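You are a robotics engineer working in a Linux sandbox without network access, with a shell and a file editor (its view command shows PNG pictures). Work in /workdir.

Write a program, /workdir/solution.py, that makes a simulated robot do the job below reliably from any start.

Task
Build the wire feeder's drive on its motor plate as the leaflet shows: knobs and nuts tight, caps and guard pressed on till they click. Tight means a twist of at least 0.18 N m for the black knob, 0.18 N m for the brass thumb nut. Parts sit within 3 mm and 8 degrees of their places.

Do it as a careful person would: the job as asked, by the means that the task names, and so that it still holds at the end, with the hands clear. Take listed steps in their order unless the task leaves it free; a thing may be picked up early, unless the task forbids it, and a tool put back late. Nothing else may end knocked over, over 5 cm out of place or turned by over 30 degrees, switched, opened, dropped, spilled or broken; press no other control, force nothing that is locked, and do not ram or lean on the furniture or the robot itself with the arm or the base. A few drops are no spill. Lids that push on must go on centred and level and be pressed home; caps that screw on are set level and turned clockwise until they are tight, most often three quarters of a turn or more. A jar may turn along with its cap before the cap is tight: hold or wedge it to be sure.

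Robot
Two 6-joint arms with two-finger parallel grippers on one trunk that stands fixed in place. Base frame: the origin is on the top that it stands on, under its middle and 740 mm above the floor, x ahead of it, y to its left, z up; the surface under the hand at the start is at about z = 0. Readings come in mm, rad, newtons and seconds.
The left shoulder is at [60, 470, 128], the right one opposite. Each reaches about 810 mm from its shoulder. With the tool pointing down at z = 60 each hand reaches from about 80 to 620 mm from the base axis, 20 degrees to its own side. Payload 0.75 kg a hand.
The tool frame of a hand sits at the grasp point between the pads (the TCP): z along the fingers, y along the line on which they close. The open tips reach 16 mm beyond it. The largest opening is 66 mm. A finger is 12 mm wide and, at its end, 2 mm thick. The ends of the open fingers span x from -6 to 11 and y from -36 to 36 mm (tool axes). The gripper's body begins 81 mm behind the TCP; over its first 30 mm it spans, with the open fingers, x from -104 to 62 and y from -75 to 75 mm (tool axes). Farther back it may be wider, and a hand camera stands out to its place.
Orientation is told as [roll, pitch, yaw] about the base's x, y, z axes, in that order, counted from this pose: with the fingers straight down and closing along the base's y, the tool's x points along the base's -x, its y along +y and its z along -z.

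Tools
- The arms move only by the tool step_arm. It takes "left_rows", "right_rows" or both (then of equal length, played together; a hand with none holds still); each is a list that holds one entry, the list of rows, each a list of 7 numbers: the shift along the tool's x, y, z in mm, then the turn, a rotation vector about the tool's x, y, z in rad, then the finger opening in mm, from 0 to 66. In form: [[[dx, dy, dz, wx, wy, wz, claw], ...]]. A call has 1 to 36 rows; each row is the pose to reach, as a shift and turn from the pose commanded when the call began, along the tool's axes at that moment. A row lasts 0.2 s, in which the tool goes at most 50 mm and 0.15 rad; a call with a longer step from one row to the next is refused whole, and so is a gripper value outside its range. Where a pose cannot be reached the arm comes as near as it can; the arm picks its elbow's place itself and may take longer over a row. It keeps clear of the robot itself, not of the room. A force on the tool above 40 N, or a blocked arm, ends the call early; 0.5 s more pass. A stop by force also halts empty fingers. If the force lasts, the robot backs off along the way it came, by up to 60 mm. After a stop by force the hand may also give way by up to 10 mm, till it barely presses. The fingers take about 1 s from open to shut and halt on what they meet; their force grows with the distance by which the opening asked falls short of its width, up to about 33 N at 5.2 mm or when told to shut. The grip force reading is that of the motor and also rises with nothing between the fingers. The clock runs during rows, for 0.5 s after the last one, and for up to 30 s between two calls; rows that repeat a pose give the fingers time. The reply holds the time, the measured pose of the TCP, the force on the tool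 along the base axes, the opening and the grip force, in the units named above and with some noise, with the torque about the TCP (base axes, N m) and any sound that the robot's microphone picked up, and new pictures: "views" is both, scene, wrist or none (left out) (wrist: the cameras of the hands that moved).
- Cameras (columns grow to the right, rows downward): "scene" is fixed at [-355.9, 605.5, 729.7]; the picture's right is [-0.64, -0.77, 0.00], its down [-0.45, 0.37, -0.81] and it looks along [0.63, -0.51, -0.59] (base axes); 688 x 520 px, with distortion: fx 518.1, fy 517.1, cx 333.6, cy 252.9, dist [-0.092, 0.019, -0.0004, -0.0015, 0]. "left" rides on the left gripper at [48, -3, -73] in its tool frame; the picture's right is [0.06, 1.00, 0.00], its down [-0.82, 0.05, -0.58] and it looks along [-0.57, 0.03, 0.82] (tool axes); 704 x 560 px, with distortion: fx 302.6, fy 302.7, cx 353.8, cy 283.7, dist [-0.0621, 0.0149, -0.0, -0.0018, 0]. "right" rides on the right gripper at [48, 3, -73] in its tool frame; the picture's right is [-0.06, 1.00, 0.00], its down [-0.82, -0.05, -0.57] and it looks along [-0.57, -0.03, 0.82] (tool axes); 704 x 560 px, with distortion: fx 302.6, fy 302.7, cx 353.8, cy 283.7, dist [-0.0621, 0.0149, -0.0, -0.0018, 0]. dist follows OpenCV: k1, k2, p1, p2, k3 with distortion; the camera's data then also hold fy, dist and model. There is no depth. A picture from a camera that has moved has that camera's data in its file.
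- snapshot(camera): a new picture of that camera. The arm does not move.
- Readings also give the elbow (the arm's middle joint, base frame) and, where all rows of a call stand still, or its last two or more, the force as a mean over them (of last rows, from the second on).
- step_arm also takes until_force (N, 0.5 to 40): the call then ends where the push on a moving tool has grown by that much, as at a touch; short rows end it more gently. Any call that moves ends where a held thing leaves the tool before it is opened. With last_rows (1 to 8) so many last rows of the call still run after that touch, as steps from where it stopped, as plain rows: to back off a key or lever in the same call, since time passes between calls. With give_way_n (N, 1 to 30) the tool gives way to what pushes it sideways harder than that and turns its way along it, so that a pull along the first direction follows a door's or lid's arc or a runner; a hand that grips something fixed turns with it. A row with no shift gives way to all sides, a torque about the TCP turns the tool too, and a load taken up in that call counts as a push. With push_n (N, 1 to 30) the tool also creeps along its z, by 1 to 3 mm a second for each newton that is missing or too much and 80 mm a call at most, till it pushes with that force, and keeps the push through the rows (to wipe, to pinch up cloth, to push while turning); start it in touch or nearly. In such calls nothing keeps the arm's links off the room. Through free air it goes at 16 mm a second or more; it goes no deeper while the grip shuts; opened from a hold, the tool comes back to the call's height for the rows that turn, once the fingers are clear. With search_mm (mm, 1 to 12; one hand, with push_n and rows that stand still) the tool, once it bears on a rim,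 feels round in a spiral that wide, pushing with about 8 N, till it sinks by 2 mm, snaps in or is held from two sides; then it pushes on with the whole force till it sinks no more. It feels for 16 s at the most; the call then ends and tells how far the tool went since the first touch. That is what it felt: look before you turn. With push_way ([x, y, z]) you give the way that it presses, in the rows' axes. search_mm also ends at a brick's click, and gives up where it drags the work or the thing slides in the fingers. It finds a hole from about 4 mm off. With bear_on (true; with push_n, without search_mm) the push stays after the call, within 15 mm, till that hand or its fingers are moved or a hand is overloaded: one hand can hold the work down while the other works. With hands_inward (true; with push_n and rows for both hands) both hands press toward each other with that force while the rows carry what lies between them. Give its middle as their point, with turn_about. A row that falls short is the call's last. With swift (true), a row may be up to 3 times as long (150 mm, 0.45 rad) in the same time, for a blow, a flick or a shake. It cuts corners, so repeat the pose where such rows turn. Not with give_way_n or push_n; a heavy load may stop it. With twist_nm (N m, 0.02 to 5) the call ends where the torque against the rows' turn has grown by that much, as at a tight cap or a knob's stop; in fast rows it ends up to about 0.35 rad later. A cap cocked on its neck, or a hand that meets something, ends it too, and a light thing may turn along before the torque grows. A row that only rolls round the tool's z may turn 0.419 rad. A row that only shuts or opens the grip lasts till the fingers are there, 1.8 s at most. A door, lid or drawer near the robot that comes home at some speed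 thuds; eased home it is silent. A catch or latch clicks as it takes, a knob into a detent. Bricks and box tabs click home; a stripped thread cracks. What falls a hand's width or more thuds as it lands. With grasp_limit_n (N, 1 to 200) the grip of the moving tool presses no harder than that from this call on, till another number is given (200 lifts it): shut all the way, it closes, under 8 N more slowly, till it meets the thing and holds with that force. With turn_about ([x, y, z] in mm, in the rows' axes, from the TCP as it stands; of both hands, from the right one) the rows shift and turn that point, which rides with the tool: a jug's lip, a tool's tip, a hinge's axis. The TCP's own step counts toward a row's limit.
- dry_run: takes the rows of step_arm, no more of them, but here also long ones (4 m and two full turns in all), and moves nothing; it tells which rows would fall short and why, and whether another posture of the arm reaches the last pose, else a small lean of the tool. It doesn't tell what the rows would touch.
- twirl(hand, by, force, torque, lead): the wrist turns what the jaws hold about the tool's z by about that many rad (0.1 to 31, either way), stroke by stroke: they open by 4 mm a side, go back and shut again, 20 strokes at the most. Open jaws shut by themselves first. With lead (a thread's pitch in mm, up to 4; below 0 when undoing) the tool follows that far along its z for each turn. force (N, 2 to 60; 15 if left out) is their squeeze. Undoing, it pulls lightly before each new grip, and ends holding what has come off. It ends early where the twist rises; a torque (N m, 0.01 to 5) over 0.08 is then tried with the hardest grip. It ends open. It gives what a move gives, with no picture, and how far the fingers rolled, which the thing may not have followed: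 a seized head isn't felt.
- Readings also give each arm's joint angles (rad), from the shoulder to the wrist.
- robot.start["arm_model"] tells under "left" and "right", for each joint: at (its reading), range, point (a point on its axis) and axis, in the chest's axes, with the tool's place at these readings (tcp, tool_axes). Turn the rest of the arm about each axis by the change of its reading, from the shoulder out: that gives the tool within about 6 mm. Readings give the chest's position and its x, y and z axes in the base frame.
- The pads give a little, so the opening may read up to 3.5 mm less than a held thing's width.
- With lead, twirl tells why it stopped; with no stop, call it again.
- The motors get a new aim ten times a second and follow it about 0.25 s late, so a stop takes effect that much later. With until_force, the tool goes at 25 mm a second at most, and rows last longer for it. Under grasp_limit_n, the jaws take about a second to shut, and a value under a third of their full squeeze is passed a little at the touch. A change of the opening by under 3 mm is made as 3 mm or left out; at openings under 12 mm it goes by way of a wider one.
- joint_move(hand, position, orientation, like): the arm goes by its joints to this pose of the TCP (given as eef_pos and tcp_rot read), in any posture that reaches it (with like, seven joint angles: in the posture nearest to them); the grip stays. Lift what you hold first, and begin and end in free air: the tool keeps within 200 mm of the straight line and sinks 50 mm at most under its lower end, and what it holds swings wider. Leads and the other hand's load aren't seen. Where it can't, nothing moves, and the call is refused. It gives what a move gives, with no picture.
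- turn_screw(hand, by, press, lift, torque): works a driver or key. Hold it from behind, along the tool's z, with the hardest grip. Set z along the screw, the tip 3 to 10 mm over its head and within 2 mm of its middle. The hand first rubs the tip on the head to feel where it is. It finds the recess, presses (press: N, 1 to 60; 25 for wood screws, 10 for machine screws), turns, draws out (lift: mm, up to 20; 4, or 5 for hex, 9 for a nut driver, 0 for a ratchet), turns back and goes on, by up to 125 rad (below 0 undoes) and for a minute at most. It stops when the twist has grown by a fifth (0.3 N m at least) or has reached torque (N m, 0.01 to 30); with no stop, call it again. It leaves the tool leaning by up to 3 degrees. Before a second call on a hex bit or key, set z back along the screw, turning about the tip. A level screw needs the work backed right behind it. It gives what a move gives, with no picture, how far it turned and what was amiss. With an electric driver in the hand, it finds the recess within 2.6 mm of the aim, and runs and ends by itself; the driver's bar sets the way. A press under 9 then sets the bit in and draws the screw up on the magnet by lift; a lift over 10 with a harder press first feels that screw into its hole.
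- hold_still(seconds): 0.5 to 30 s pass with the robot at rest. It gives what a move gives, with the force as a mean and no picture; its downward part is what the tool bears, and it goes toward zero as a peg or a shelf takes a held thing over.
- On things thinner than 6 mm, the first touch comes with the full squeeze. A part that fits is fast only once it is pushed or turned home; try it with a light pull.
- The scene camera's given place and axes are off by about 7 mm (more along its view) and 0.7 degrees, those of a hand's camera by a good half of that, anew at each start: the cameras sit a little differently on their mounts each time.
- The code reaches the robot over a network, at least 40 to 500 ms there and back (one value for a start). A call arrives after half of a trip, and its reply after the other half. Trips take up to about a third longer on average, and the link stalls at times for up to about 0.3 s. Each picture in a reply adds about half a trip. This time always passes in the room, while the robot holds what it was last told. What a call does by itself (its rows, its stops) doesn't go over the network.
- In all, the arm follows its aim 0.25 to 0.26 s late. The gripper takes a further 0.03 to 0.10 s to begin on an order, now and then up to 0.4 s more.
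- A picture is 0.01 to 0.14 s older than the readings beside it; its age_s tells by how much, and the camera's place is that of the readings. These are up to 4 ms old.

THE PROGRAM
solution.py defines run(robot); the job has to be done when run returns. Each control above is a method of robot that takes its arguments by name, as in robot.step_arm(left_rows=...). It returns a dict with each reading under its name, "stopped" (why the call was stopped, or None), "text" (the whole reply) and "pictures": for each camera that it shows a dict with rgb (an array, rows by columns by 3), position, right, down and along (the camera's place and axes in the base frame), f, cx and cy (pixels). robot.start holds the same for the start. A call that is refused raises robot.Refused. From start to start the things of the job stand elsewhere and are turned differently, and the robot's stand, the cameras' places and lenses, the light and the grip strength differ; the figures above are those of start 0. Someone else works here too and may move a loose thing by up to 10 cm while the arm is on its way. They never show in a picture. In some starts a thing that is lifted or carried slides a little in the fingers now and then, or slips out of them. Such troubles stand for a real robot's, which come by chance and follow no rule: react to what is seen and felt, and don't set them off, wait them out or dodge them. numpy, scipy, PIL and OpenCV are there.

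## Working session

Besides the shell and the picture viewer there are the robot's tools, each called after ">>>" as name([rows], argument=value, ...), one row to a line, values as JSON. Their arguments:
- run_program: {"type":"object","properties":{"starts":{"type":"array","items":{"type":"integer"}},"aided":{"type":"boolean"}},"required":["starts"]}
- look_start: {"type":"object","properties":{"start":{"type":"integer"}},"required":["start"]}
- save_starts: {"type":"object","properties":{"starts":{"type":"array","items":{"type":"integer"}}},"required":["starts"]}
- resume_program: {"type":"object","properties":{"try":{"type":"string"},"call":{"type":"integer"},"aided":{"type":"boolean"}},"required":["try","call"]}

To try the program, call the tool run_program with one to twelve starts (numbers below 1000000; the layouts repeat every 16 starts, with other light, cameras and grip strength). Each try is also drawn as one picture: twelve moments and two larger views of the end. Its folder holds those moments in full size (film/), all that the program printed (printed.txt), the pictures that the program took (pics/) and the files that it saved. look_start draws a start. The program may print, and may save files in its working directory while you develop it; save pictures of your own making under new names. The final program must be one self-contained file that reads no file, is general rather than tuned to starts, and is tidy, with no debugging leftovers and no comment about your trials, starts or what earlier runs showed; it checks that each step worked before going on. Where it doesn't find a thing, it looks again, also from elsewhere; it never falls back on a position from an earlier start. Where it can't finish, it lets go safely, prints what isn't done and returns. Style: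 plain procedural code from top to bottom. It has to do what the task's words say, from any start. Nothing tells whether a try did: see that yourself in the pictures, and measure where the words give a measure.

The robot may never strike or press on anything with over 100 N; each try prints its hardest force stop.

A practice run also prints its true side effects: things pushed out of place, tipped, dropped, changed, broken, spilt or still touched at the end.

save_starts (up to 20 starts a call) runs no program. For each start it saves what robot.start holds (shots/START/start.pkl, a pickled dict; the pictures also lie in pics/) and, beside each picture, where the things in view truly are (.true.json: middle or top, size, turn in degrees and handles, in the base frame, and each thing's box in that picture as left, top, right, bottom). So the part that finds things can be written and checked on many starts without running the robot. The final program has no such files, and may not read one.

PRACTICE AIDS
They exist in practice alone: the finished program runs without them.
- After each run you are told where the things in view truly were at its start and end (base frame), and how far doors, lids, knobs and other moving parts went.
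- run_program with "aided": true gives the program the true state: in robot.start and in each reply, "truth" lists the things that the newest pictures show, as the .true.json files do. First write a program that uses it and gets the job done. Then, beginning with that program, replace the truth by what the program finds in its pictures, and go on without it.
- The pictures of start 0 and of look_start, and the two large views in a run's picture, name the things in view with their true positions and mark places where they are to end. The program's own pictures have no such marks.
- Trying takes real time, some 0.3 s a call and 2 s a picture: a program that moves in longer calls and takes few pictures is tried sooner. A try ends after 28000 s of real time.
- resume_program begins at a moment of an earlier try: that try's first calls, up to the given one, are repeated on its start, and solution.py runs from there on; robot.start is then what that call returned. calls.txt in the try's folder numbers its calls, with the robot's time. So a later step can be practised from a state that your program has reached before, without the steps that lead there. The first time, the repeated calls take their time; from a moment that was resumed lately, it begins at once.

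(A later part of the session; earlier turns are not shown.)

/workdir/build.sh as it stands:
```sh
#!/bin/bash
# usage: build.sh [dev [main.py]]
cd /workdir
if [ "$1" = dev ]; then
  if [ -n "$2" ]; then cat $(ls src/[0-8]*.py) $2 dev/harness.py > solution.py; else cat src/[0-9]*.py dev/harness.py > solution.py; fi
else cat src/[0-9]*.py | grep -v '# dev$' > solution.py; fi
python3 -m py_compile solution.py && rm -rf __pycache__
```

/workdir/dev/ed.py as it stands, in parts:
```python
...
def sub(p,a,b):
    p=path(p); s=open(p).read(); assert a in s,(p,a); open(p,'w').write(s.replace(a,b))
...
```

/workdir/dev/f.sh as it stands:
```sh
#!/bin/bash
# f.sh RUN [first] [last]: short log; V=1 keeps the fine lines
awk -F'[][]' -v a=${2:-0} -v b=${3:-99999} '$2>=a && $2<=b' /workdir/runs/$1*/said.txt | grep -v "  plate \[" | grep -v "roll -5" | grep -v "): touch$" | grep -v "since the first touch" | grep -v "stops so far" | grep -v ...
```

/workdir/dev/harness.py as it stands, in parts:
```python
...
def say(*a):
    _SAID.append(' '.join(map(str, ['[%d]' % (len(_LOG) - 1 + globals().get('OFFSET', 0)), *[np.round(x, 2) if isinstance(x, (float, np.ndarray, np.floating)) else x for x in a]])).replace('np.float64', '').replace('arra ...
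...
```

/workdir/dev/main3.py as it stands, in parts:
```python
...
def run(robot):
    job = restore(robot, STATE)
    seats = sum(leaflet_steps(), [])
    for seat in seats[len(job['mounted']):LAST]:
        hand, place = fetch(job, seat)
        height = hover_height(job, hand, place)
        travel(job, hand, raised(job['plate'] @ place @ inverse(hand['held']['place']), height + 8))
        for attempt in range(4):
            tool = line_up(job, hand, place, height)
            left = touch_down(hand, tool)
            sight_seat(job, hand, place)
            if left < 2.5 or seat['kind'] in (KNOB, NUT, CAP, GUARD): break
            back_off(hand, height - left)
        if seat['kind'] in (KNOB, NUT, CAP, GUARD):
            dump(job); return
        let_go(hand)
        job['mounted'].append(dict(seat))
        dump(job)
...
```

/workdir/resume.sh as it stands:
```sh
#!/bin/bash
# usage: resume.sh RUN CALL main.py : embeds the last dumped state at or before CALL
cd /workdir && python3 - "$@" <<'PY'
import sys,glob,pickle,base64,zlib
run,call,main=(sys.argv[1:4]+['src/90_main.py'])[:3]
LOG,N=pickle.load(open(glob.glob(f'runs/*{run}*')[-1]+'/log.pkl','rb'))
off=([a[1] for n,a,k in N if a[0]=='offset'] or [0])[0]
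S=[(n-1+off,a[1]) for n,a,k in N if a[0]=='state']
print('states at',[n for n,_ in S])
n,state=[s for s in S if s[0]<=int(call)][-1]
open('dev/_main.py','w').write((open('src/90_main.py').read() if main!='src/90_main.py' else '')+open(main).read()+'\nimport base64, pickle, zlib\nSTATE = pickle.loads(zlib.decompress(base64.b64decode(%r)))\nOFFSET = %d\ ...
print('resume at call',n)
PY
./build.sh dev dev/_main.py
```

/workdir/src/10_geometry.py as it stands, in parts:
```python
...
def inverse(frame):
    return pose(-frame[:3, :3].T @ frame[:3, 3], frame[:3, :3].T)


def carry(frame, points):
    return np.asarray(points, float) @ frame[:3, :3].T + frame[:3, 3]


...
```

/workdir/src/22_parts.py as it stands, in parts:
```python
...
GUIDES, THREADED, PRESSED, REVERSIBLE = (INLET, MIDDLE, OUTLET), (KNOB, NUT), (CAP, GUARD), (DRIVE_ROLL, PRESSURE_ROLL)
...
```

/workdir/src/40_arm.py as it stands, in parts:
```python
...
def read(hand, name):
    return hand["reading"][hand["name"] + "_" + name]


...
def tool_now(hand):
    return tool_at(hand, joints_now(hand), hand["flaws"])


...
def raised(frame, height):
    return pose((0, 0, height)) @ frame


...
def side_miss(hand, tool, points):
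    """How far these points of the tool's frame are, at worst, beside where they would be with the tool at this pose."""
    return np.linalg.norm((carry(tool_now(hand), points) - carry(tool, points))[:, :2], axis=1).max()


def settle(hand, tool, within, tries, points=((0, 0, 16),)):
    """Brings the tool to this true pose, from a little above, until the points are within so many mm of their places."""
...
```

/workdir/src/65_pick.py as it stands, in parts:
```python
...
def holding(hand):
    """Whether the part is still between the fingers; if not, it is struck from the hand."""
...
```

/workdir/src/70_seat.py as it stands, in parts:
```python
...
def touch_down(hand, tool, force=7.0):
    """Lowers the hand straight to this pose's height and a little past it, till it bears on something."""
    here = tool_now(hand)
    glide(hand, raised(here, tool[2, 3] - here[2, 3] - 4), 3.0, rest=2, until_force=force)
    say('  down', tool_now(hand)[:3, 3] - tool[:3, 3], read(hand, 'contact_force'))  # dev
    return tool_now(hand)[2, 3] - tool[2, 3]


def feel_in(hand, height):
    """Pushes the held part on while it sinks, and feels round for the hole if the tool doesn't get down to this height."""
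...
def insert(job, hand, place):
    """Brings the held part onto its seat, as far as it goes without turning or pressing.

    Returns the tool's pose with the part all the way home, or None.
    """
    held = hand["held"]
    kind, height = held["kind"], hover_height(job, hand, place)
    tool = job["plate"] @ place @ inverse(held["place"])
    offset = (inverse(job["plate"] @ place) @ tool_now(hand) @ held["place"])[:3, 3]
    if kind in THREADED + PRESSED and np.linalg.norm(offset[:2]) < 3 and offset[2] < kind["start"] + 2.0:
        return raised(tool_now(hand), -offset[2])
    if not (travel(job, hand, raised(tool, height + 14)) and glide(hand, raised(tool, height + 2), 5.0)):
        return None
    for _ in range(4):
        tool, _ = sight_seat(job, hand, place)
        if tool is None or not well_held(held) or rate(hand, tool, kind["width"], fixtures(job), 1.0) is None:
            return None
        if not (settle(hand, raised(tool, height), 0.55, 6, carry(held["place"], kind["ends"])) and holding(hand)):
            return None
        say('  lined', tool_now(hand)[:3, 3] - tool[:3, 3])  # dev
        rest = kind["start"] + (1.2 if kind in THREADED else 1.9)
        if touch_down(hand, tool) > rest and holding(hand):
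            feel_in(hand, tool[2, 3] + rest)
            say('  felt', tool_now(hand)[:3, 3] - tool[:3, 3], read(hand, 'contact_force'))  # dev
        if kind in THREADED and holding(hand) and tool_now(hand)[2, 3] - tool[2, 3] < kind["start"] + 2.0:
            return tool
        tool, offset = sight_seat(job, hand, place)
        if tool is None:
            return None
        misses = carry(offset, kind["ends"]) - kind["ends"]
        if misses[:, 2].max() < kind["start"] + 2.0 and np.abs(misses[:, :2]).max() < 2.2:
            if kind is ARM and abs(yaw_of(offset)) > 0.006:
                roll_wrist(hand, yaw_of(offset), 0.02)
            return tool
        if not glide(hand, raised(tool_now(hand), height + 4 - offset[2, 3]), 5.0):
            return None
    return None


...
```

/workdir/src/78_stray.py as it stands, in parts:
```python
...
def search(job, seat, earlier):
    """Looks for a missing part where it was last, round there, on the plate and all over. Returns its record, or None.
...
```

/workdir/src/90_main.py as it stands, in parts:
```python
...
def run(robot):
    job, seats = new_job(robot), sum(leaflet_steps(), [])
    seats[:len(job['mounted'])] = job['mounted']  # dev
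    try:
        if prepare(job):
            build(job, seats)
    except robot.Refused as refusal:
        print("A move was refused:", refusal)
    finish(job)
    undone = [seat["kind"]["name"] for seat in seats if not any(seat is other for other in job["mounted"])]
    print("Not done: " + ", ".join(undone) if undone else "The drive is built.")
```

View /workdir/pics/t.png

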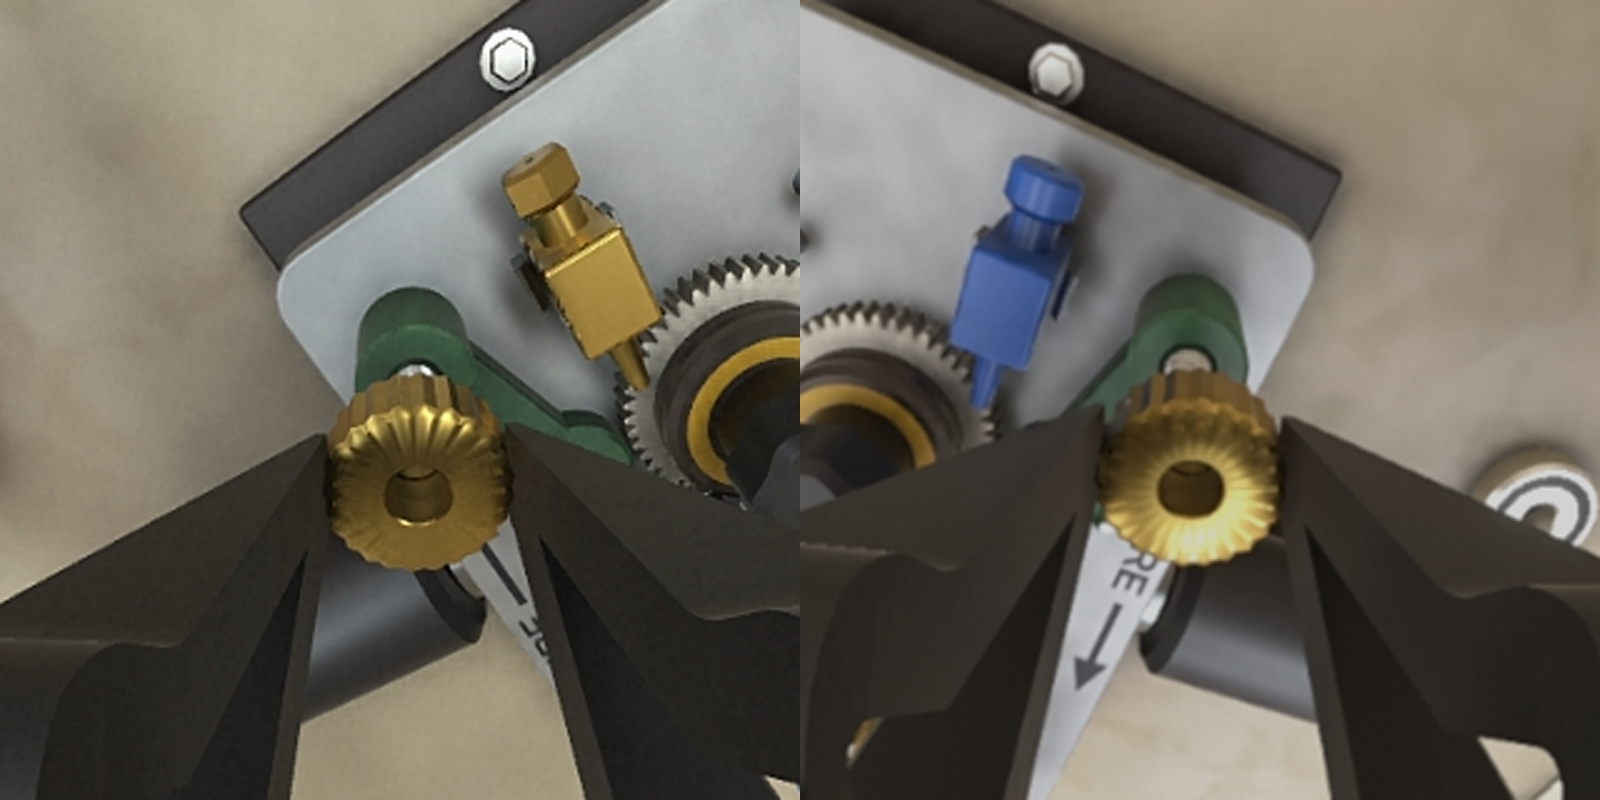

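```bash
cd /workdir/dev; cat > t11.py <<'E'
import glob,re,numpy as np
num=lambda s:[float(x) for x in re.findall(r'-?\d+\.?\d*',s)]
for r in sorted(glob.glob('/workdir/runs/03[123]_start*')):
    L=open(r+'/said.txt').read().split('\n'); out=[]
    down=None; first=None; kind=None
    for i,l in enumerate(L):
        if '  down' in l: down=num(l.split('down')[1])[:3]; first=None; n=0
        m=re.search(r'  roll (\S+) (\S+) \[([^\]]*)\]',l)
        if m and down is not None and down[2]>4:
            a=float(m.group(1)); p=np.array(num(m.group(3)))
            if a>0.3 and first is None:
                first=p; seq=[]
            if a>0.3: seq.append(p)
        if 'mounted?' in l:
            if first is not None and ('nut' in l or 'knob' in l):
                d=np.linalg.norm((seq[0]-seq[-1])[:2])
                out.append('%s %.1f%s'%(l.split(']')[0][1:],d,'' if 'True True' in l else '!'))
            down=None; first=None
    print(r.split('/')[-1],*out,sep=' | ')
E
python3 t11.py; grep -n "def put_down" -A45 /workdir/src/75_plan.py
```

```text
031_start47 | 326 2.6 | 381 3.1 | 483 1.0 | 536 1.3
031_start48 | 380 0.3 | 454 0.6 | 565 7.8 | 653 0.9
031_start49 | 294 1.6 | 356 0.5 | 457 0.7 | 506 0.4
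031_start50 | 341 0.2 | 415 1.1 | 509 0.7 | 637 2.7
031_start52 | 339 0.6 | 414 1.3 | 524 0.2 | 610 5.5
031_start53 | 332 1.3 | 427 2.2 | 539 1.5 | 611 4.6
031_start55 | 372 2.3 | 436 2.8 | 549 2.8 | 619 2.2
031_start56 | 350 2.3 | 422 0.6 | 520 0.8 | 617 2.1
031_start58 | 321 1.7 | 403 2.8 | 612 4.8 | 662 21.2!
031_start60 | 297 1.8 | 348 1.1 | 457 0.3 | 509 1.6
031_start61 | 340 0.2 | 414 0.4 | 511 2.1 | 563 1.1
031_start62 | 287 1.3 | 363 2.2 | 447 3.6 | 507 1.5
032_start64 | 321 1.0 | 383 1.2 | 477 2.7 | 524 0.6
032_start65 | 277 0.7 | 338 1.2 | 434 3.8 | 484 3.8
032_start67 | 310 1.4 | 380 1.5 | 491 2.0 | 538 0.6
032_start68 | 326 1.6 | 380 1.2 | 503 0.9 | 571 4.5
032_start70 | 297 1.6 | 358 2.1 | 468 1.2 | 536 0.7
032_start71 | 296 0.8 | 341 1.3 | 444 2.6 | 491 4.8
032_start73 | 306 3.7 | 367 0.2 | 462 3.9 | 506 0.4
032_start74 | 325 2.0 | 389 3.0 | 494 1.4 | 569 1.5
032_start75 | 436 0.2 | 502 2.2 | 593 4.3 | 660 0.5
032_start77 | 285 2.8 | 347 0.7 | 432 1.3 | 476 4.5
032_start78 | 352 3.1 | 423 1.0 | 550 1.7 | 619 3.7
032_start79 | 304 1.6 | 354 3.2 | 454 0.3 | 498 3.2
033_start82 | 334 2.0 | 398 2.9 | 483 1.6 | 555 0.2
033_start83 | 275 0.7 | 322 0.5 | 410 1.6 | 457 2.4
033_start85 | 302 1.2 | 365 0.3 | 487 1.3 | 597 3.9
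033_start86 | 351 2.0 | 413 1.4 | 523 3.3 | 579 1.6
033_start88 | 379 1.6 | 466 0.7 | 570 1.7 | 631 0.3
033_start89 | 405 2.2 | 497 1.6 | 591 9.2! | 730 5.0 | 800 0.7
033_start91 | 287 0.3 | 351 2.1 | 448 3.8 | 517 1.0
033_start92 | 267 0.1 | 328 0.5 | 419 0.4 | 465 0.3
033_start93 | 297 1.3 | 355 1.0 | 455 1.6 | 499 3.8
033_start94 | 325 0.4 | 386 0.8 | 471 1.4 | 500 13.7!
033_start96 | 349 1.6 | 420 1.2 | 517 0.5 | 604 0.6
033_start97 | 266 0.5 | 321 1.6 | 423 3.2 | 468 1.6
90:def put_down(job, hand, ways):
91-    """Sets the held part down on a free spot, from where one of these ways leads to its seat. Returns its pose or None."""
92-    held = hand["held"]
93-    for _ in range(4):
94-        place = plan_spot(job, hand, ways) if holding(hand) else None
95-        if place is None or not travel(job, hand, raised(place, 50) @ inverse(held["place"])):
96-            continue
97-        view = look(hand)
98-        if not holding(hand):
99-            break
100-        see_held(view)
101-        take_stock(job, view)
102-        tool = place @ inverse(held["place"])
103-        say('put_down', hand['name'], twist_of(place), tilt_of(place), tilt_of(tool @ DOWN))  # dev
104-        if (clearance(hand_bodies(tool, held["width"] + 10, held), obstacles(job), 3.0) < 2 or joint_room(hand, tool) < 0
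105-                or lowest([(PALM, tool)]) < 3):
106-            continue
107-        if glide(hand, raised(tool, 14), 8.0) and holding(hand):
108-            touch_down(hand, raised(tool, -5), 5.0)
109-        if not holding(hand):
110-            break
111-        place = tool_now(hand) @ held["place"]
112-        job["last_seen"][held["kind"]["name"]] = carry(place, held["kind"]["middle"]) * (1, 1, 0)
113-        let_go(job, hand, held["width"])
114-        return place
115-    return None
```

```bash
cd /workdir/dev; cat > e1.py <<'E'
from ed import *
sub('70','''        if not (settle(hand, raised(tool, height), 0.55, 6, carry(held["place"], kind["ends"])) and holding(hand)):
            return None
''','''        ends = carry(held["place"], kind["ends"])
        if not (settle(hand, raised(tool, height), 0.55, 6, ends) and holding(hand)):
            return None
''')
sub('70','''        rest = kind["start"] + (1.2 if kind in THREADED else 1.9)
        if touch_down(hand, tool) > rest and holding(hand):
            feel_in(hand, tool[2, 3] + rest)
''','''        left = touch_down(hand, tool)
        if kind in THREADED and holding(hand) and least < left < rest and side_miss(hand, tool, ends) < 2.0:
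            return tool
        if left > rest and holding(hand):
            feel_in(hand, tool[2, 3] + rest)
''')
sub('70','''        if kind in THREADED and holding(hand) and tool_now(hand)[2, 3] - tool[2, 3] < kind["start"] + 2.0:
            return tool
''','')
sub('70','''        if misses[:, 2].max() < kind["start"] + 2.0 and np.abs(misses[:, :2]).max() < 2.2:''','''        if least < misses[:, 2].max() < kind["start"] + 2.0 and np.abs(misses[:, :2]).max() < 2.2:''')
sub('70','''    tool = job["plate"] @ place @ inverse(held["place"])
    offset = (inverse(job''','''    least, rest = kind["start"] + np.array((-4.0, 1.2) if kind in THREADED else (-np.inf, 1.9))
    tool = job["plate"] @ place @ inverse(held["place"])
    offset = (inverse(job''')
sub('90','''    except robot.Refused as refusal:
        print("A move was refused:", refusal)
''','''    except (robot.Refused, ValueError, cv2.error) as trouble:
        import traceback; say(traceback.format_exc())  # dev
        print("Stopped early:", trouble)
''')
E
python3 e1.py; cd ..; sed -n '/^def insert/,/^def let_go/p' src/70_seat.py; cat src/75_plan.py src/62_stock.py
```

```text
def insert(job, hand, place):
    """Brings the held part onto its seat, as far as it goes without turning or pressing.

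    Returns the tool's pose with the part all the way home, or None.
    """
    held = hand["held"]
    kind, height = held["kind"], hover_height(job, hand, place)
    least, rest = kind["start"] + np.array((-4.0, 1.2) if kind in THREADED else (-np.inf, 1.9))
    tool = job["plate"] @ place @ inverse(held["place"])
    offset = (inverse(job["plate"] @ place) @ tool_now(hand) @ held["place"])[:3, 3]
    if kind in THREADED + PRESSED and np.linalg.norm(offset[:2]) < 3 and offset[2] < kind["start"] + 2.0:
        return raised(tool_now(hand), -offset[2])
    if not (travel(job, hand, raised(tool, height + 14)) and glide(hand, raised(tool, height + 2), 5.0)):
        return None
    for _ in range(4):
        tool, _ = sight_seat(job, hand, place)
        if tool is None or not well_held(held) or rate(hand, tool, kind["width"], fixtures(job), 1.0) is None:
            return None
        ends = carry(held["place"], kind["ends"])
        if not (settle(hand, raised(tool, height), 0.55, 6, ends) and holding(hand)):
            return None
        say('  lined', tool_now(hand)[:3, 3] - tool[:3, 3])  # dev
        left = touch_down(hand, tool)
        if kind in THREADED and holding(hand) and least < left < rest and side_miss(hand, tool, ends) < 2.0:
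            return tool
        if left > rest and holding(hand):
            feel_in(hand, tool[2, 3] + rest)
            say('  felt', tool_now(hand)[:3, 3] - tool[:3, 3], read(hand, 'contact_force'))  # dev
        tool, offset = sight_seat(job, hand, place)
        if tool is None:
            return None
        misses = carry(offset, kind["ends"]) - kind["ends"]
        if least < misses[:, 2].max() < kind["start"] + 2.0 and np.abs(misses[:, :2]).max() < 2.2:
            if kind is ARM and abs(yaw_of(offset)) > 0.006:
                roll_wrist(hand, yaw_of(offset), 0.02)
            return tool
        if not glide(hand, raised(tool_now(hand), height + 4 - offset[2, 3]), 5.0):
            return None
    return None


def let_go(job, hand, width):


# ---------------------------------------------------------------- choosing the hand and the grasp

GOOD_ENOUGH = -4.5
LEANS = [[(0, 0)], [(pitch, roll) for pitch in (-0.2, 0, 0.2) for roll in (-0.1, 0, 0.1)],
         [(pitch, roll) for pitch in (-0.65, -0.4, 0.4, 0.65) for roll in (-0.1, 0, 0.1)]]


def ways_to_seat(job, seat):
    """All (rating, hand, grasp, pose on the plate) for this seat; for a round part the grasp's yaw is of no account."""
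    kind, ways = seat["kind"], []
    for hand in job["hands"].values():
        for yaw in grasp_yaws(kind) if kind["keyed"] else [0.0]:
            grasp = grasp_on(kind, yaw)
            ways += [(rating, hand, grasp, place) for rating, place in seat_options(job, hand, seat, grasp)[:1]]
    best = max((way[0] for way in ways), default=0)
    return [way for way in ways if way[0] > best - 1.5]


def plan_direct(job, part, ways):
    """The best (rating, hand, grasp, pose on the plate) that takes the part from the table to its seat, or None."""
    plans = []
    for rating, hand, grasp, place in ways:
        if part["kind"]["keyed"]:
            first = rate_pick(job, hand, part, grasp)
            plans += [] if first is None else [(rating + first, hand, grasp, place)]
        else:
            plans += [(rating + first, hand, other, place @ grasp @ inverse(other))
                      for first, other in pick_options(job, hand, part)[:1]]
    best = max(plans, key=lambda plan: plan[0], default=None)
    return best if best and best[0] > max(way[0] for way in ways) + GOOD_ENOUGH else None


def free_spots(job, kind, hands):
    """Places on the table with room for such a part that all these hands reach, best first."""
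    spots = lattice(200, 440, 0, 20) + (280, 0, 0)
    reach = np.array([np.linalg.norm((spots - hand["shoulder"])[:, :2], axis=1) for hand in hands])
    within = (reach.max(0) < 570) & (reach.min(0) > 250)
    spots, reach = spots[within], reach.max(0)[within]
    room = np.full(len(spots), kind["size"] / 2 + 35)
    for shape, place in obstacles(job):
        points = carry(inverse(place), spots + (0, 0, 4))
        for body in shape["bodies"]:
            if carry(place, body["corners"])[:, 2].min() < 45:
                under = np.c_[points[:, :2], np.clip(points[:, 2], *np.sort(body["corners"][:, 2])[[0, -1]])]
                room = np.minimum(room, (under @ body["planes"][:, :3].T + body["planes"][:, 3]).max(1))
    merit = room - 0.15 * np.maximum(reach, 480) - 0.01 * np.linalg.norm(spots - job["plate"][:3, 3], axis=1)
    return spots[np.argsort(-merit)]


def plan_spot(job, hand, ways):
    """A pose on the table, as upright as can be, to which the hand can bring its part and from which it can go on."""
    held, things = hand["held"], obstacles(job)
    kind, grasp, width = held["kind"], inverse(held["place"]), held["width"] + 10
    spots = free_spots(job, kind, [hand, *(way[1] for way in sorted(ways, key=lambda way: -way[0])[:1])])
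    for tip in (0, 0.1, 0.2, 0.3, 0.45, 0.6, 0.9, 1.2, 1.57, 1.9, 2.3, np.pi):
        lie = pose(rotation=tip * unit(np.cross(grasp[:3, 2], (0, 0, -1)))) @ pose(-kind["middle"])
        lie = raised(lie, -lowest([(kind["shape"], lie)]))
        if lowest(hand_bodies(lie @ grasp, width)) < -1 or lowest([(PALM, lie @ grasp)]) < 6:
            continue
        plans = []
        for spot in spots[:200:2]:
            for yaw in np.radians(np.arange(0, 360, 30)):
                place = flat(*spot, yaw) @ lie
                rating = rate(hand, place @ grasp, width, things, 12.0)
                if rating is not None:
                    facing = 3 * unit(place[:2, 2]) @ unit((hand["shoulder"] - spot)[:2]) * (tip > 0.3)
                    plans.append((rating + clearance([(kind["shape"], place)], things, 15.0) - 15 + facing, place))
            if sum(rating > 2.5 * (tip > 0.3) for rating, _ in plans) > 10:
                break
        places = [place for rating, place in sorted(plans, key=lambda plan: -plan[0])[:25] if rating > -12]
        if places:
            direct = (place for place in places if not tip and plan_direct(job, dict(kind=kind, place=place), ways))
            return next(direct, places[0])
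    return None


def plan_pick(job, part):
    """The hand and the grasp that take the part best, leaning if need be; both None if there is none."""
    picks = []
    for leans in LEANS:
        picks += [(rating, hand, grasp) for hand in job["hands"].values()
                  for rating, grasp in pick_options(job, hand, part, leans)[:1]]
        if picks and max(pick[0] for pick in picks) > GOOD_ENOUGH:
            break
    return max(picks, key=lambda pick: pick[0], default=(0, None, None))[1:]


def put_down(job, hand, ways):
    """Sets the held part down on a free spot, from where one of these ways leads to its seat. Returns its pose or None."""
    held = hand["held"]
    for _ in range(4):
        place = plan_spot(job, hand, ways) if holding(hand) else None
        if place is None or not travel(job, hand, raised(place, 50) @ inverse(held["place"])):
            continue
        view = look(hand)
        if not holding(hand):
            break
        see_held(view)
        take_stock(job, view)
        tool = place @ inverse(held["place"])
        say('put_down', hand['name'], twist_of(place), tilt_of(place), tilt_of(tool @ DOWN))  # dev
        if (clearance(hand_bodies(tool, held["width"] + 10, held), obstacles(job), 3.0) < 2 or joint_room(hand, tool) < 0
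                or lowest([(PALM, tool)]) < 3):
            continue
        if glide(hand, raised(tool, 14), 8.0) and holding(hand):
            touch_down(hand, raised(tool, -5), 5.0)
        if not holding(hand):
            break
        place = tool_now(hand) @ held["place"]
        job["last_seen"][held["kind"]["name"]] = carry(place, held["kind"]["middle"]) * (1, 1, 0)
        let_go(job, hand, held["width"])
        return place
    return None


# ---------------------------------------------------------------- keeping track of the loose parts

def clear_way(job, hand):
    """Gets the other hand out of this one's way."""
    for other in job["hands"].values():
        if other is not hand:
            park(job, other)


def strike(job, part):
    job["loose"] = [other for other in job["loose"] if other is not part]


def view_spot(job, target, distance, slant=-0.1):
    """A picture of this spot from a side that hasn't been tried, or None if no hand gets there."""
    things, options = obstacles(job), []
    for hand in job["hands"].values():
        for yaw in np.radians(np.arange(0, 360, 30)):
            for pitch in (0.0, -0.3, -0.6, 0.25):
                tool = aiming(hand, target, distance, upright(0, 0, 0, yaw, pitch), row=170)
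                rating = None if hand["held"] or tool[2, 3] < 70 else rate(hand, tool, OPEN, things, 15.0)
                if rating is None:
                    continue
                camera = tool @ camera_seat(hand, hand["flaws"])
                back = inverse(camera)
                hidden = blocked(carry(back, target + circle(25, 0, corners=8)),
                                 [(shape, back @ place, 2.0) for shape, place in fixtures(job)]).mean()
                known = sum(max(0, 1 - np.linalg.norm(camera[:3, 3] - eye) / 150) for eye in job["viewpoints"][-12:])
                way = np.linalg.norm(tool[:3, 3] - tool_now(hand)[:3, 3]) / 1000
                options.append((rating - 4 * hidden - known - way - 0.8 * abs(pitch - slant), hand, tool))
    for _, hand, tool in sorted(options, key=lambda option: -option[0])[:4]:
        clear_way(job, hand)
        hand["claw"] = OPEN
        if travel(job, hand, tool, rest=1):
            view = look(hand)
            job["viewpoints"].append(camera_of(view)[:3, 3])
            return view
    return None


def look_at(job, target, distance=170.0):
    """Takes stock round this spot. Returns the parts that show there."""
    view = view_spot(job, target, distance)
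    found = take_stock(job, view) if view else []
    say('look_at', view and view['hand']['name'], target, [(p['kind']['name'], middle_of(p)[:2].round().tolist(), round(p['merit'], 2)) for p in found if np.linalg.norm(middle_of(p) - target) < 60])  # dev
    return found


def look_again(job, part):
    """Replaces a record by what a close look at its spot shows."""
    part["clarity"] = 0.0
    found = look_at(job, middle_of(part))
    strike(job, part)
    for other in found:
        other["checked"] = other["clarity"] > 1.2 or same_spot(part, other)


def surplus(job, kind):
    """How many more parts of this kind are on record than the leaflet calls for."""
    held = [hand["held"] for hand in job["hands"].values() if hand["held"]]
    return (sum(part["kind"] is kind for part in job["loose"] + job["mounted"] + held)
            - sum(seat["kind"] is kind for step in leaflet_steps() for seat in step))


def clear_doubts(job, kinds):
    """Looks closely at each record of these kinds that is weak, or of a kind that was counted too often."""
    for _ in range(14):
        missing = any(surplus(job, kind) < 0 for kind in kinds)
        doubtful = [part for part in job["loose"] if part["kind"] in kinds and not part.get("checked") and
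                    (surplus(job, part["kind"]) > 0 or part["merit"] < (0.75 if missing else 0.5))]
        if not doubtful:
            return
        look_again(job, min(doubtful, key=lambda part: part["merit"]))
```

```bash
cd /workdir; ./resume.sh 033_start94 475; ls runs | tail -14
```

```text
states at [63, 79, 96, 172, 189, 205, 227, 244, 278, 325, 386, 404, 426, 471]
resume at call 471
032_start78
032_start79
033_start82
033_start83
033_start85
033_start86
033_start88
033_start89
033_start91
033_start92
033_start93
033_start94
033_start96
033_start97
```

>>> resume_program(try="033_start94", call=471)

```text
start 94: the program ran to its end; ended at 2039 s after 270 calls; force stops 0; side effects: none; picture: runs/034_start94/film.png
truly, at the start (base frame, mm): brass pinion middle [383.0, 219.0, 10.0], turned -63.0 degrees; blue inlet guide middle [461.0, 470.0, 14.0], turned 16.0 degrees; black middle guide middle [485.0, 88.0, 14.0], turned -81.0 degrees; brass outlet guide middle [231.0, -79.0, 14.0], turned -139.0 degrees; white gear middle [443.0, 206.0, 11.0], turned 6.0 degrees; yellow drive roll middle [349.0, 286.0, 6.0], turned 57.0 degrees; green pressure arm middle [238.0, 418.0, 16.0], turned 160.0 degrees; silver pressure roll middle [339.0, 377.0, 6.0], turned 4.0 degrees; white gear middle [96.0, -70.0, 11.0], turned 145.0 degrees; yellow drive roll middle [319.0, -114.0, 6.0], turned 16.0 degrees; green pressure arm middle [486.0, -164.0, 16.0], turned 12.0 degrees; silver pressure roll middle [329.0, -347.0, 6.0], turned -145.0 degrees; black knob middle [134.0, 269.0, 14.0], turned 31.0 degrees; red cap middle [360.0, 490.0, 7.0], turned -27.0 degrees; brass thumb nut middle [255.0, 317.0, 9.0], turned -149.0 degrees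; black knob middle [118.0, -205.0, 14.0], turned -71.0 degrees
truly, at the end (base frame, mm): brass pinion middle [237.0, 100.0, 60.0], turned 159.0 degrees; blue inlet guide middle [275.0, 171.0, 64.0], turned -90.0 degrees; black middle guide middle [275.0, 100.0, 64.0], turned -90.0 degrees; brass outlet guide middle [275.0, 29.0, 64.0], turned 90.0 degrees; white gear middle [257.0, 132.0, 61.0], turned -15.0 degrees; yellow drive roll middle [257.0, 132.0, 66.0], turned 6.0 degrees; green pressure arm middle [302.0, 152.0, 66.0], turned -109.0 degrees; silver pressure roll middle [295.0, 132.0, 66.0], turned -137.0 degrees; white gear middle [257.0, 68.0, 61.0], turned 164.0 degrees; yellow drive roll middle [257.0, 68.0, 66.0], turned 35.0 degrees; green pressure arm middle [302.0, 48.0, 66.0], turned 109.0 degrees; silver pressure roll middle [294.0, 68.0, 66.0], turned 153.0 degrees; black knob middle [256.0, 132.0, 86.0], turned 52.0 degrees; red cap middle [295.0, 131.0, 80.0], turned -67.0 degrees; brass thumb nut middle [309.0, 174.0, 83.0], turned -177.0 degrees; black knob middle [256.0, 68.0, 86.0], turned -85.0 degrees
The drive is built.
cpu 115 | [630] TEXT ['heard: thud']; [630] not inserted; [630] LOST red cap [157.7    3.48 149.11]; [630] search red cap [157.7    3.48  10.  ]; [681] LOST orange gear guard [417.53 -71.97 118.37]; [681] search orange gear guard [417.53 -71.97  10.  ]
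```

```bash
cd /workdir/dev; V=1 W=170 ./f.sh 034_start94 470 545; ls ../runs/034_start94
```

```text
[471] direct right 0.6 0.4
[474] pick brass thumb nut right [314.8 -32.3 10.2] [[315.8, -30.2, 9.6], 0.9]
[478] at grip [-0.6 -0.0 -1.4 ] 0.6
[479] width 25.8 25.4
[482] held [0.2, -0.1, -0.5, -0.0, -0.7, 0.0] 0.6 0.6
[482] offset [0.5 -1.5 19.4 0.9 -0.0 -0.1]
[484] lined [-0.0 -0.2 18.7]
[485] down [-1.0 -0.2 9.8] [-0.4, -0.5, -0.4]
[487] relax [310.6 22.2 107.0] [-0.0, -0.5, 9.9] [-0.2, -0.0, 0.0] [-2.1 0.8 -18.4]
[489] relax [310.7 22.3 108.0] [-1.6, -2.3, -2.1] [0.0, 0.0, -0.0] [0.1 0.0 1.5]
[491] relax [310.9 22.4 107.3] [0.8, 1.0, 0.8] [-0.1, 0.0, 0.0] [0. 0. 0.]
[491] felt [-0.7 -0.0 10.0] [0.4, 1.7, 0.0]
[492] held [0.2, 0.0, -0.1, 0.0, -1.2, 0.0] 0.7 0.6
[492] offset [-0.6 0. 9.6 2.4 0.3 0.3]
[493] roll 2.7 2.7 [310.4 21.1 106.5] 24.6 M0.00 [-1.8, -4.4, 3.3]
[494] relax [310.4 21.1 106.5] [-1.5, -4.2, 3.1] [-0.1, 0.0, -0.0] [-0.3 0.3 -2.4]
[496] relax [310.4 21.1 106.6] [-0.0, -0.4, -1.4] [-0.0, -0.0, 0.0] [-0.0 0. 0.2]
[501] roll 5.5 5.5 [310.6 21.5 104.9] 25.4 M0.00 [2.2, 4.9, 3.1]
[503] roll 5.5 5.5 [310.4 21.1 103.8 ] 24.7 M-0.00 [-1.3, -1.6, -0.4]
[507] roll 5.5 5.5 [310.5 22.4 102.9] 25.2 M0.00 [0.2, 2.9, 0.9]
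[510] roll 5.5 5.5 [310.5 23.5 105.3] 24.6 M0.00 [0.6, 2.3, 0.3]
[512] roll 5.5 5.5 [310.5 21.9 104.0] 25.4 M0.00 [-1.6, -3.8, -0.5]
[514] roll 5.5 5.5 [310.5 22.7 103.0] 24.6 M0.00 [0.1, 0.7, 2.1]
[516] STOP right hand: the torque grew by the amount asked
[516] roll 5.5 2.8 [310.6 21.8 100.7] 24.8 M-0.00 [-2.0, -3.5, -0.3]
[517] roll 0.0 -0.0 [310.6 21.9 100.8] 37.7 M0.00 [-1.0, -2.1, -0.4]
[521] roll 0.1 0.1 [311.4 23.1 101.3] 24.4 M0.30 [0.1, -0.5, 5.5]
[522] relax [311.5 23.1 101.3] [-0.2, -0.1, 5.5] [0.0, 0.0, 0.2] [-0.7 1.8 -8.8]
[524] relax [311.4 23.1 101.3] [-1.9, -4.1, -6.2] [0.1, 0.0, -0.0] [2.3 -0.7 11.9]
[526] relax [311.5 23.1 101.3] [-1.0, -1.8, 2.4] [0.2, 0.0, 0.0] [-0.0 0.2 -2.3 ]
[528] relax [311.5 23.2 101.2 ] [2.1, 3.4, 5.8] [-0.2, -0.1, -0.0] [-1.8 0.1 -10.8]
[530] relax [311.5 23.2 101.3 ] [1.0, 2.8, 2.0] [-0.2, -0.0, 0.0] [-0.0 0.0 -0.7]
[533] examine brass thumb nut [-0.9, -0.0, 1.4, 0.5, -0.1, 0.0, 0.7] [-1.1, -0.2, 2.3, 0.7, -0.0, 0.0, 0.7] [-1.2, 1.3, 2.4, 7.0, -0.2, -0.0, 0.7]
[533] mounted? brass thumb nut True True
[533] direct left -0.9 -1.4
[536] pick silver pressure roll left [343.2 371.2 6.8] [[343.0, 371.4, 6.5], 0.7]
[539] at grip [-0.7 0.9 -0.5 ] 0.7
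[540] width 37.6 36.6
[543] held [0.2, -0.1, -0.1, -0.2, 0.5, 0.0] 0.8 0.7
[543] offset [-1.4 0.8 31.1 -0.1 0.3 -0.0]
[545] lined [0.2 -0.4 30.1]
calls.txt
film
film.png
log.pkl
pics
printed.txt
said.txt
solution.py
```

View /workdir/runs/034_start94/film.png

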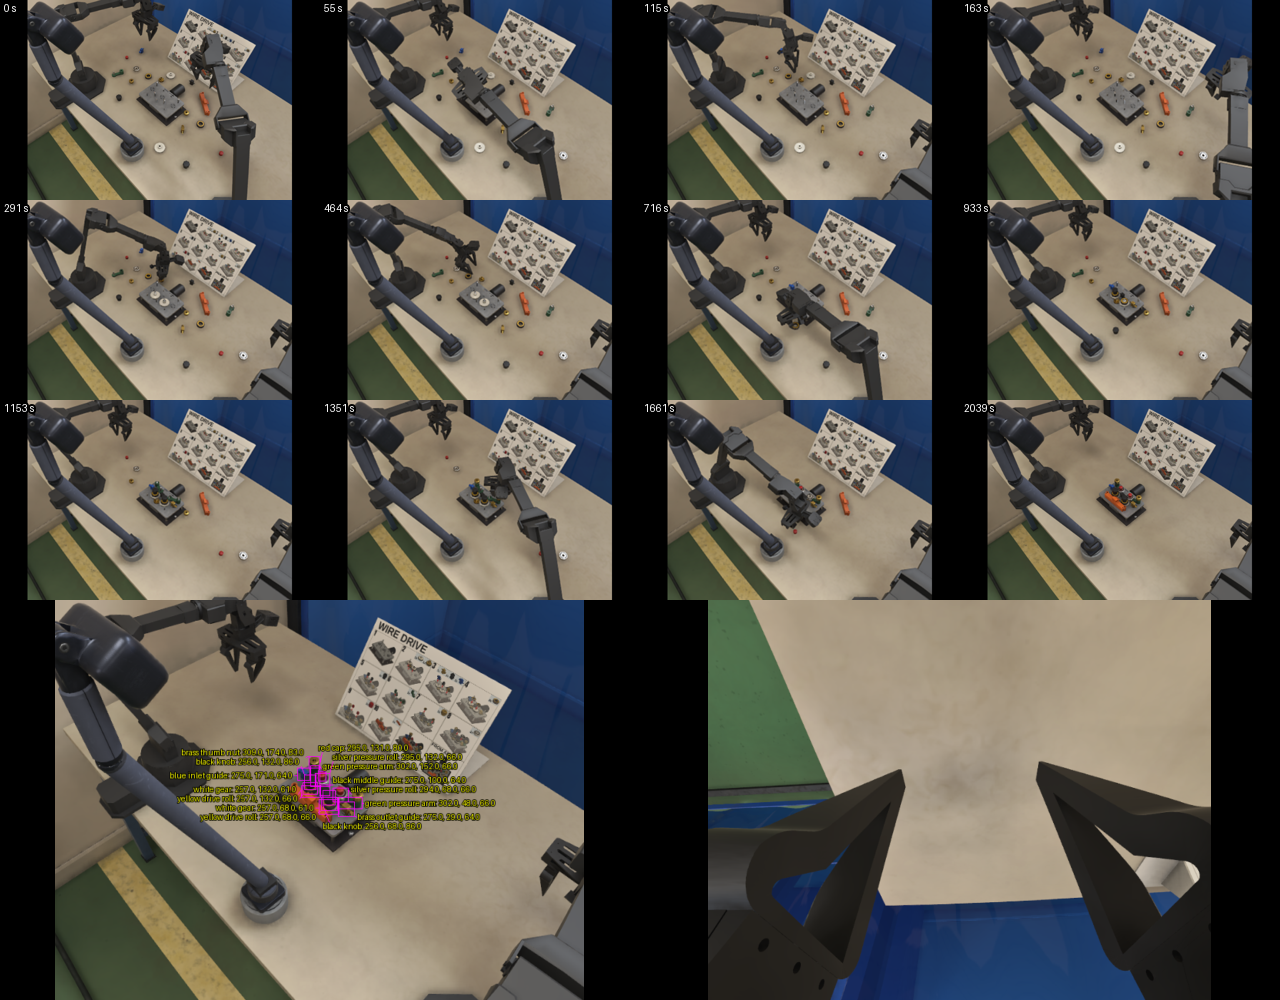

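```bash
cd /workdir; ./build.sh dev; cat src/[0-9]*.py | grep -v '# dev$' > /tmp/final.py; python3 /tmp/lint.py; df -h /workdir | tail -1
```

```text
unused globals ['run']
double []
long []
2343
/dev/vda        252G   14G   68G  17% /
```

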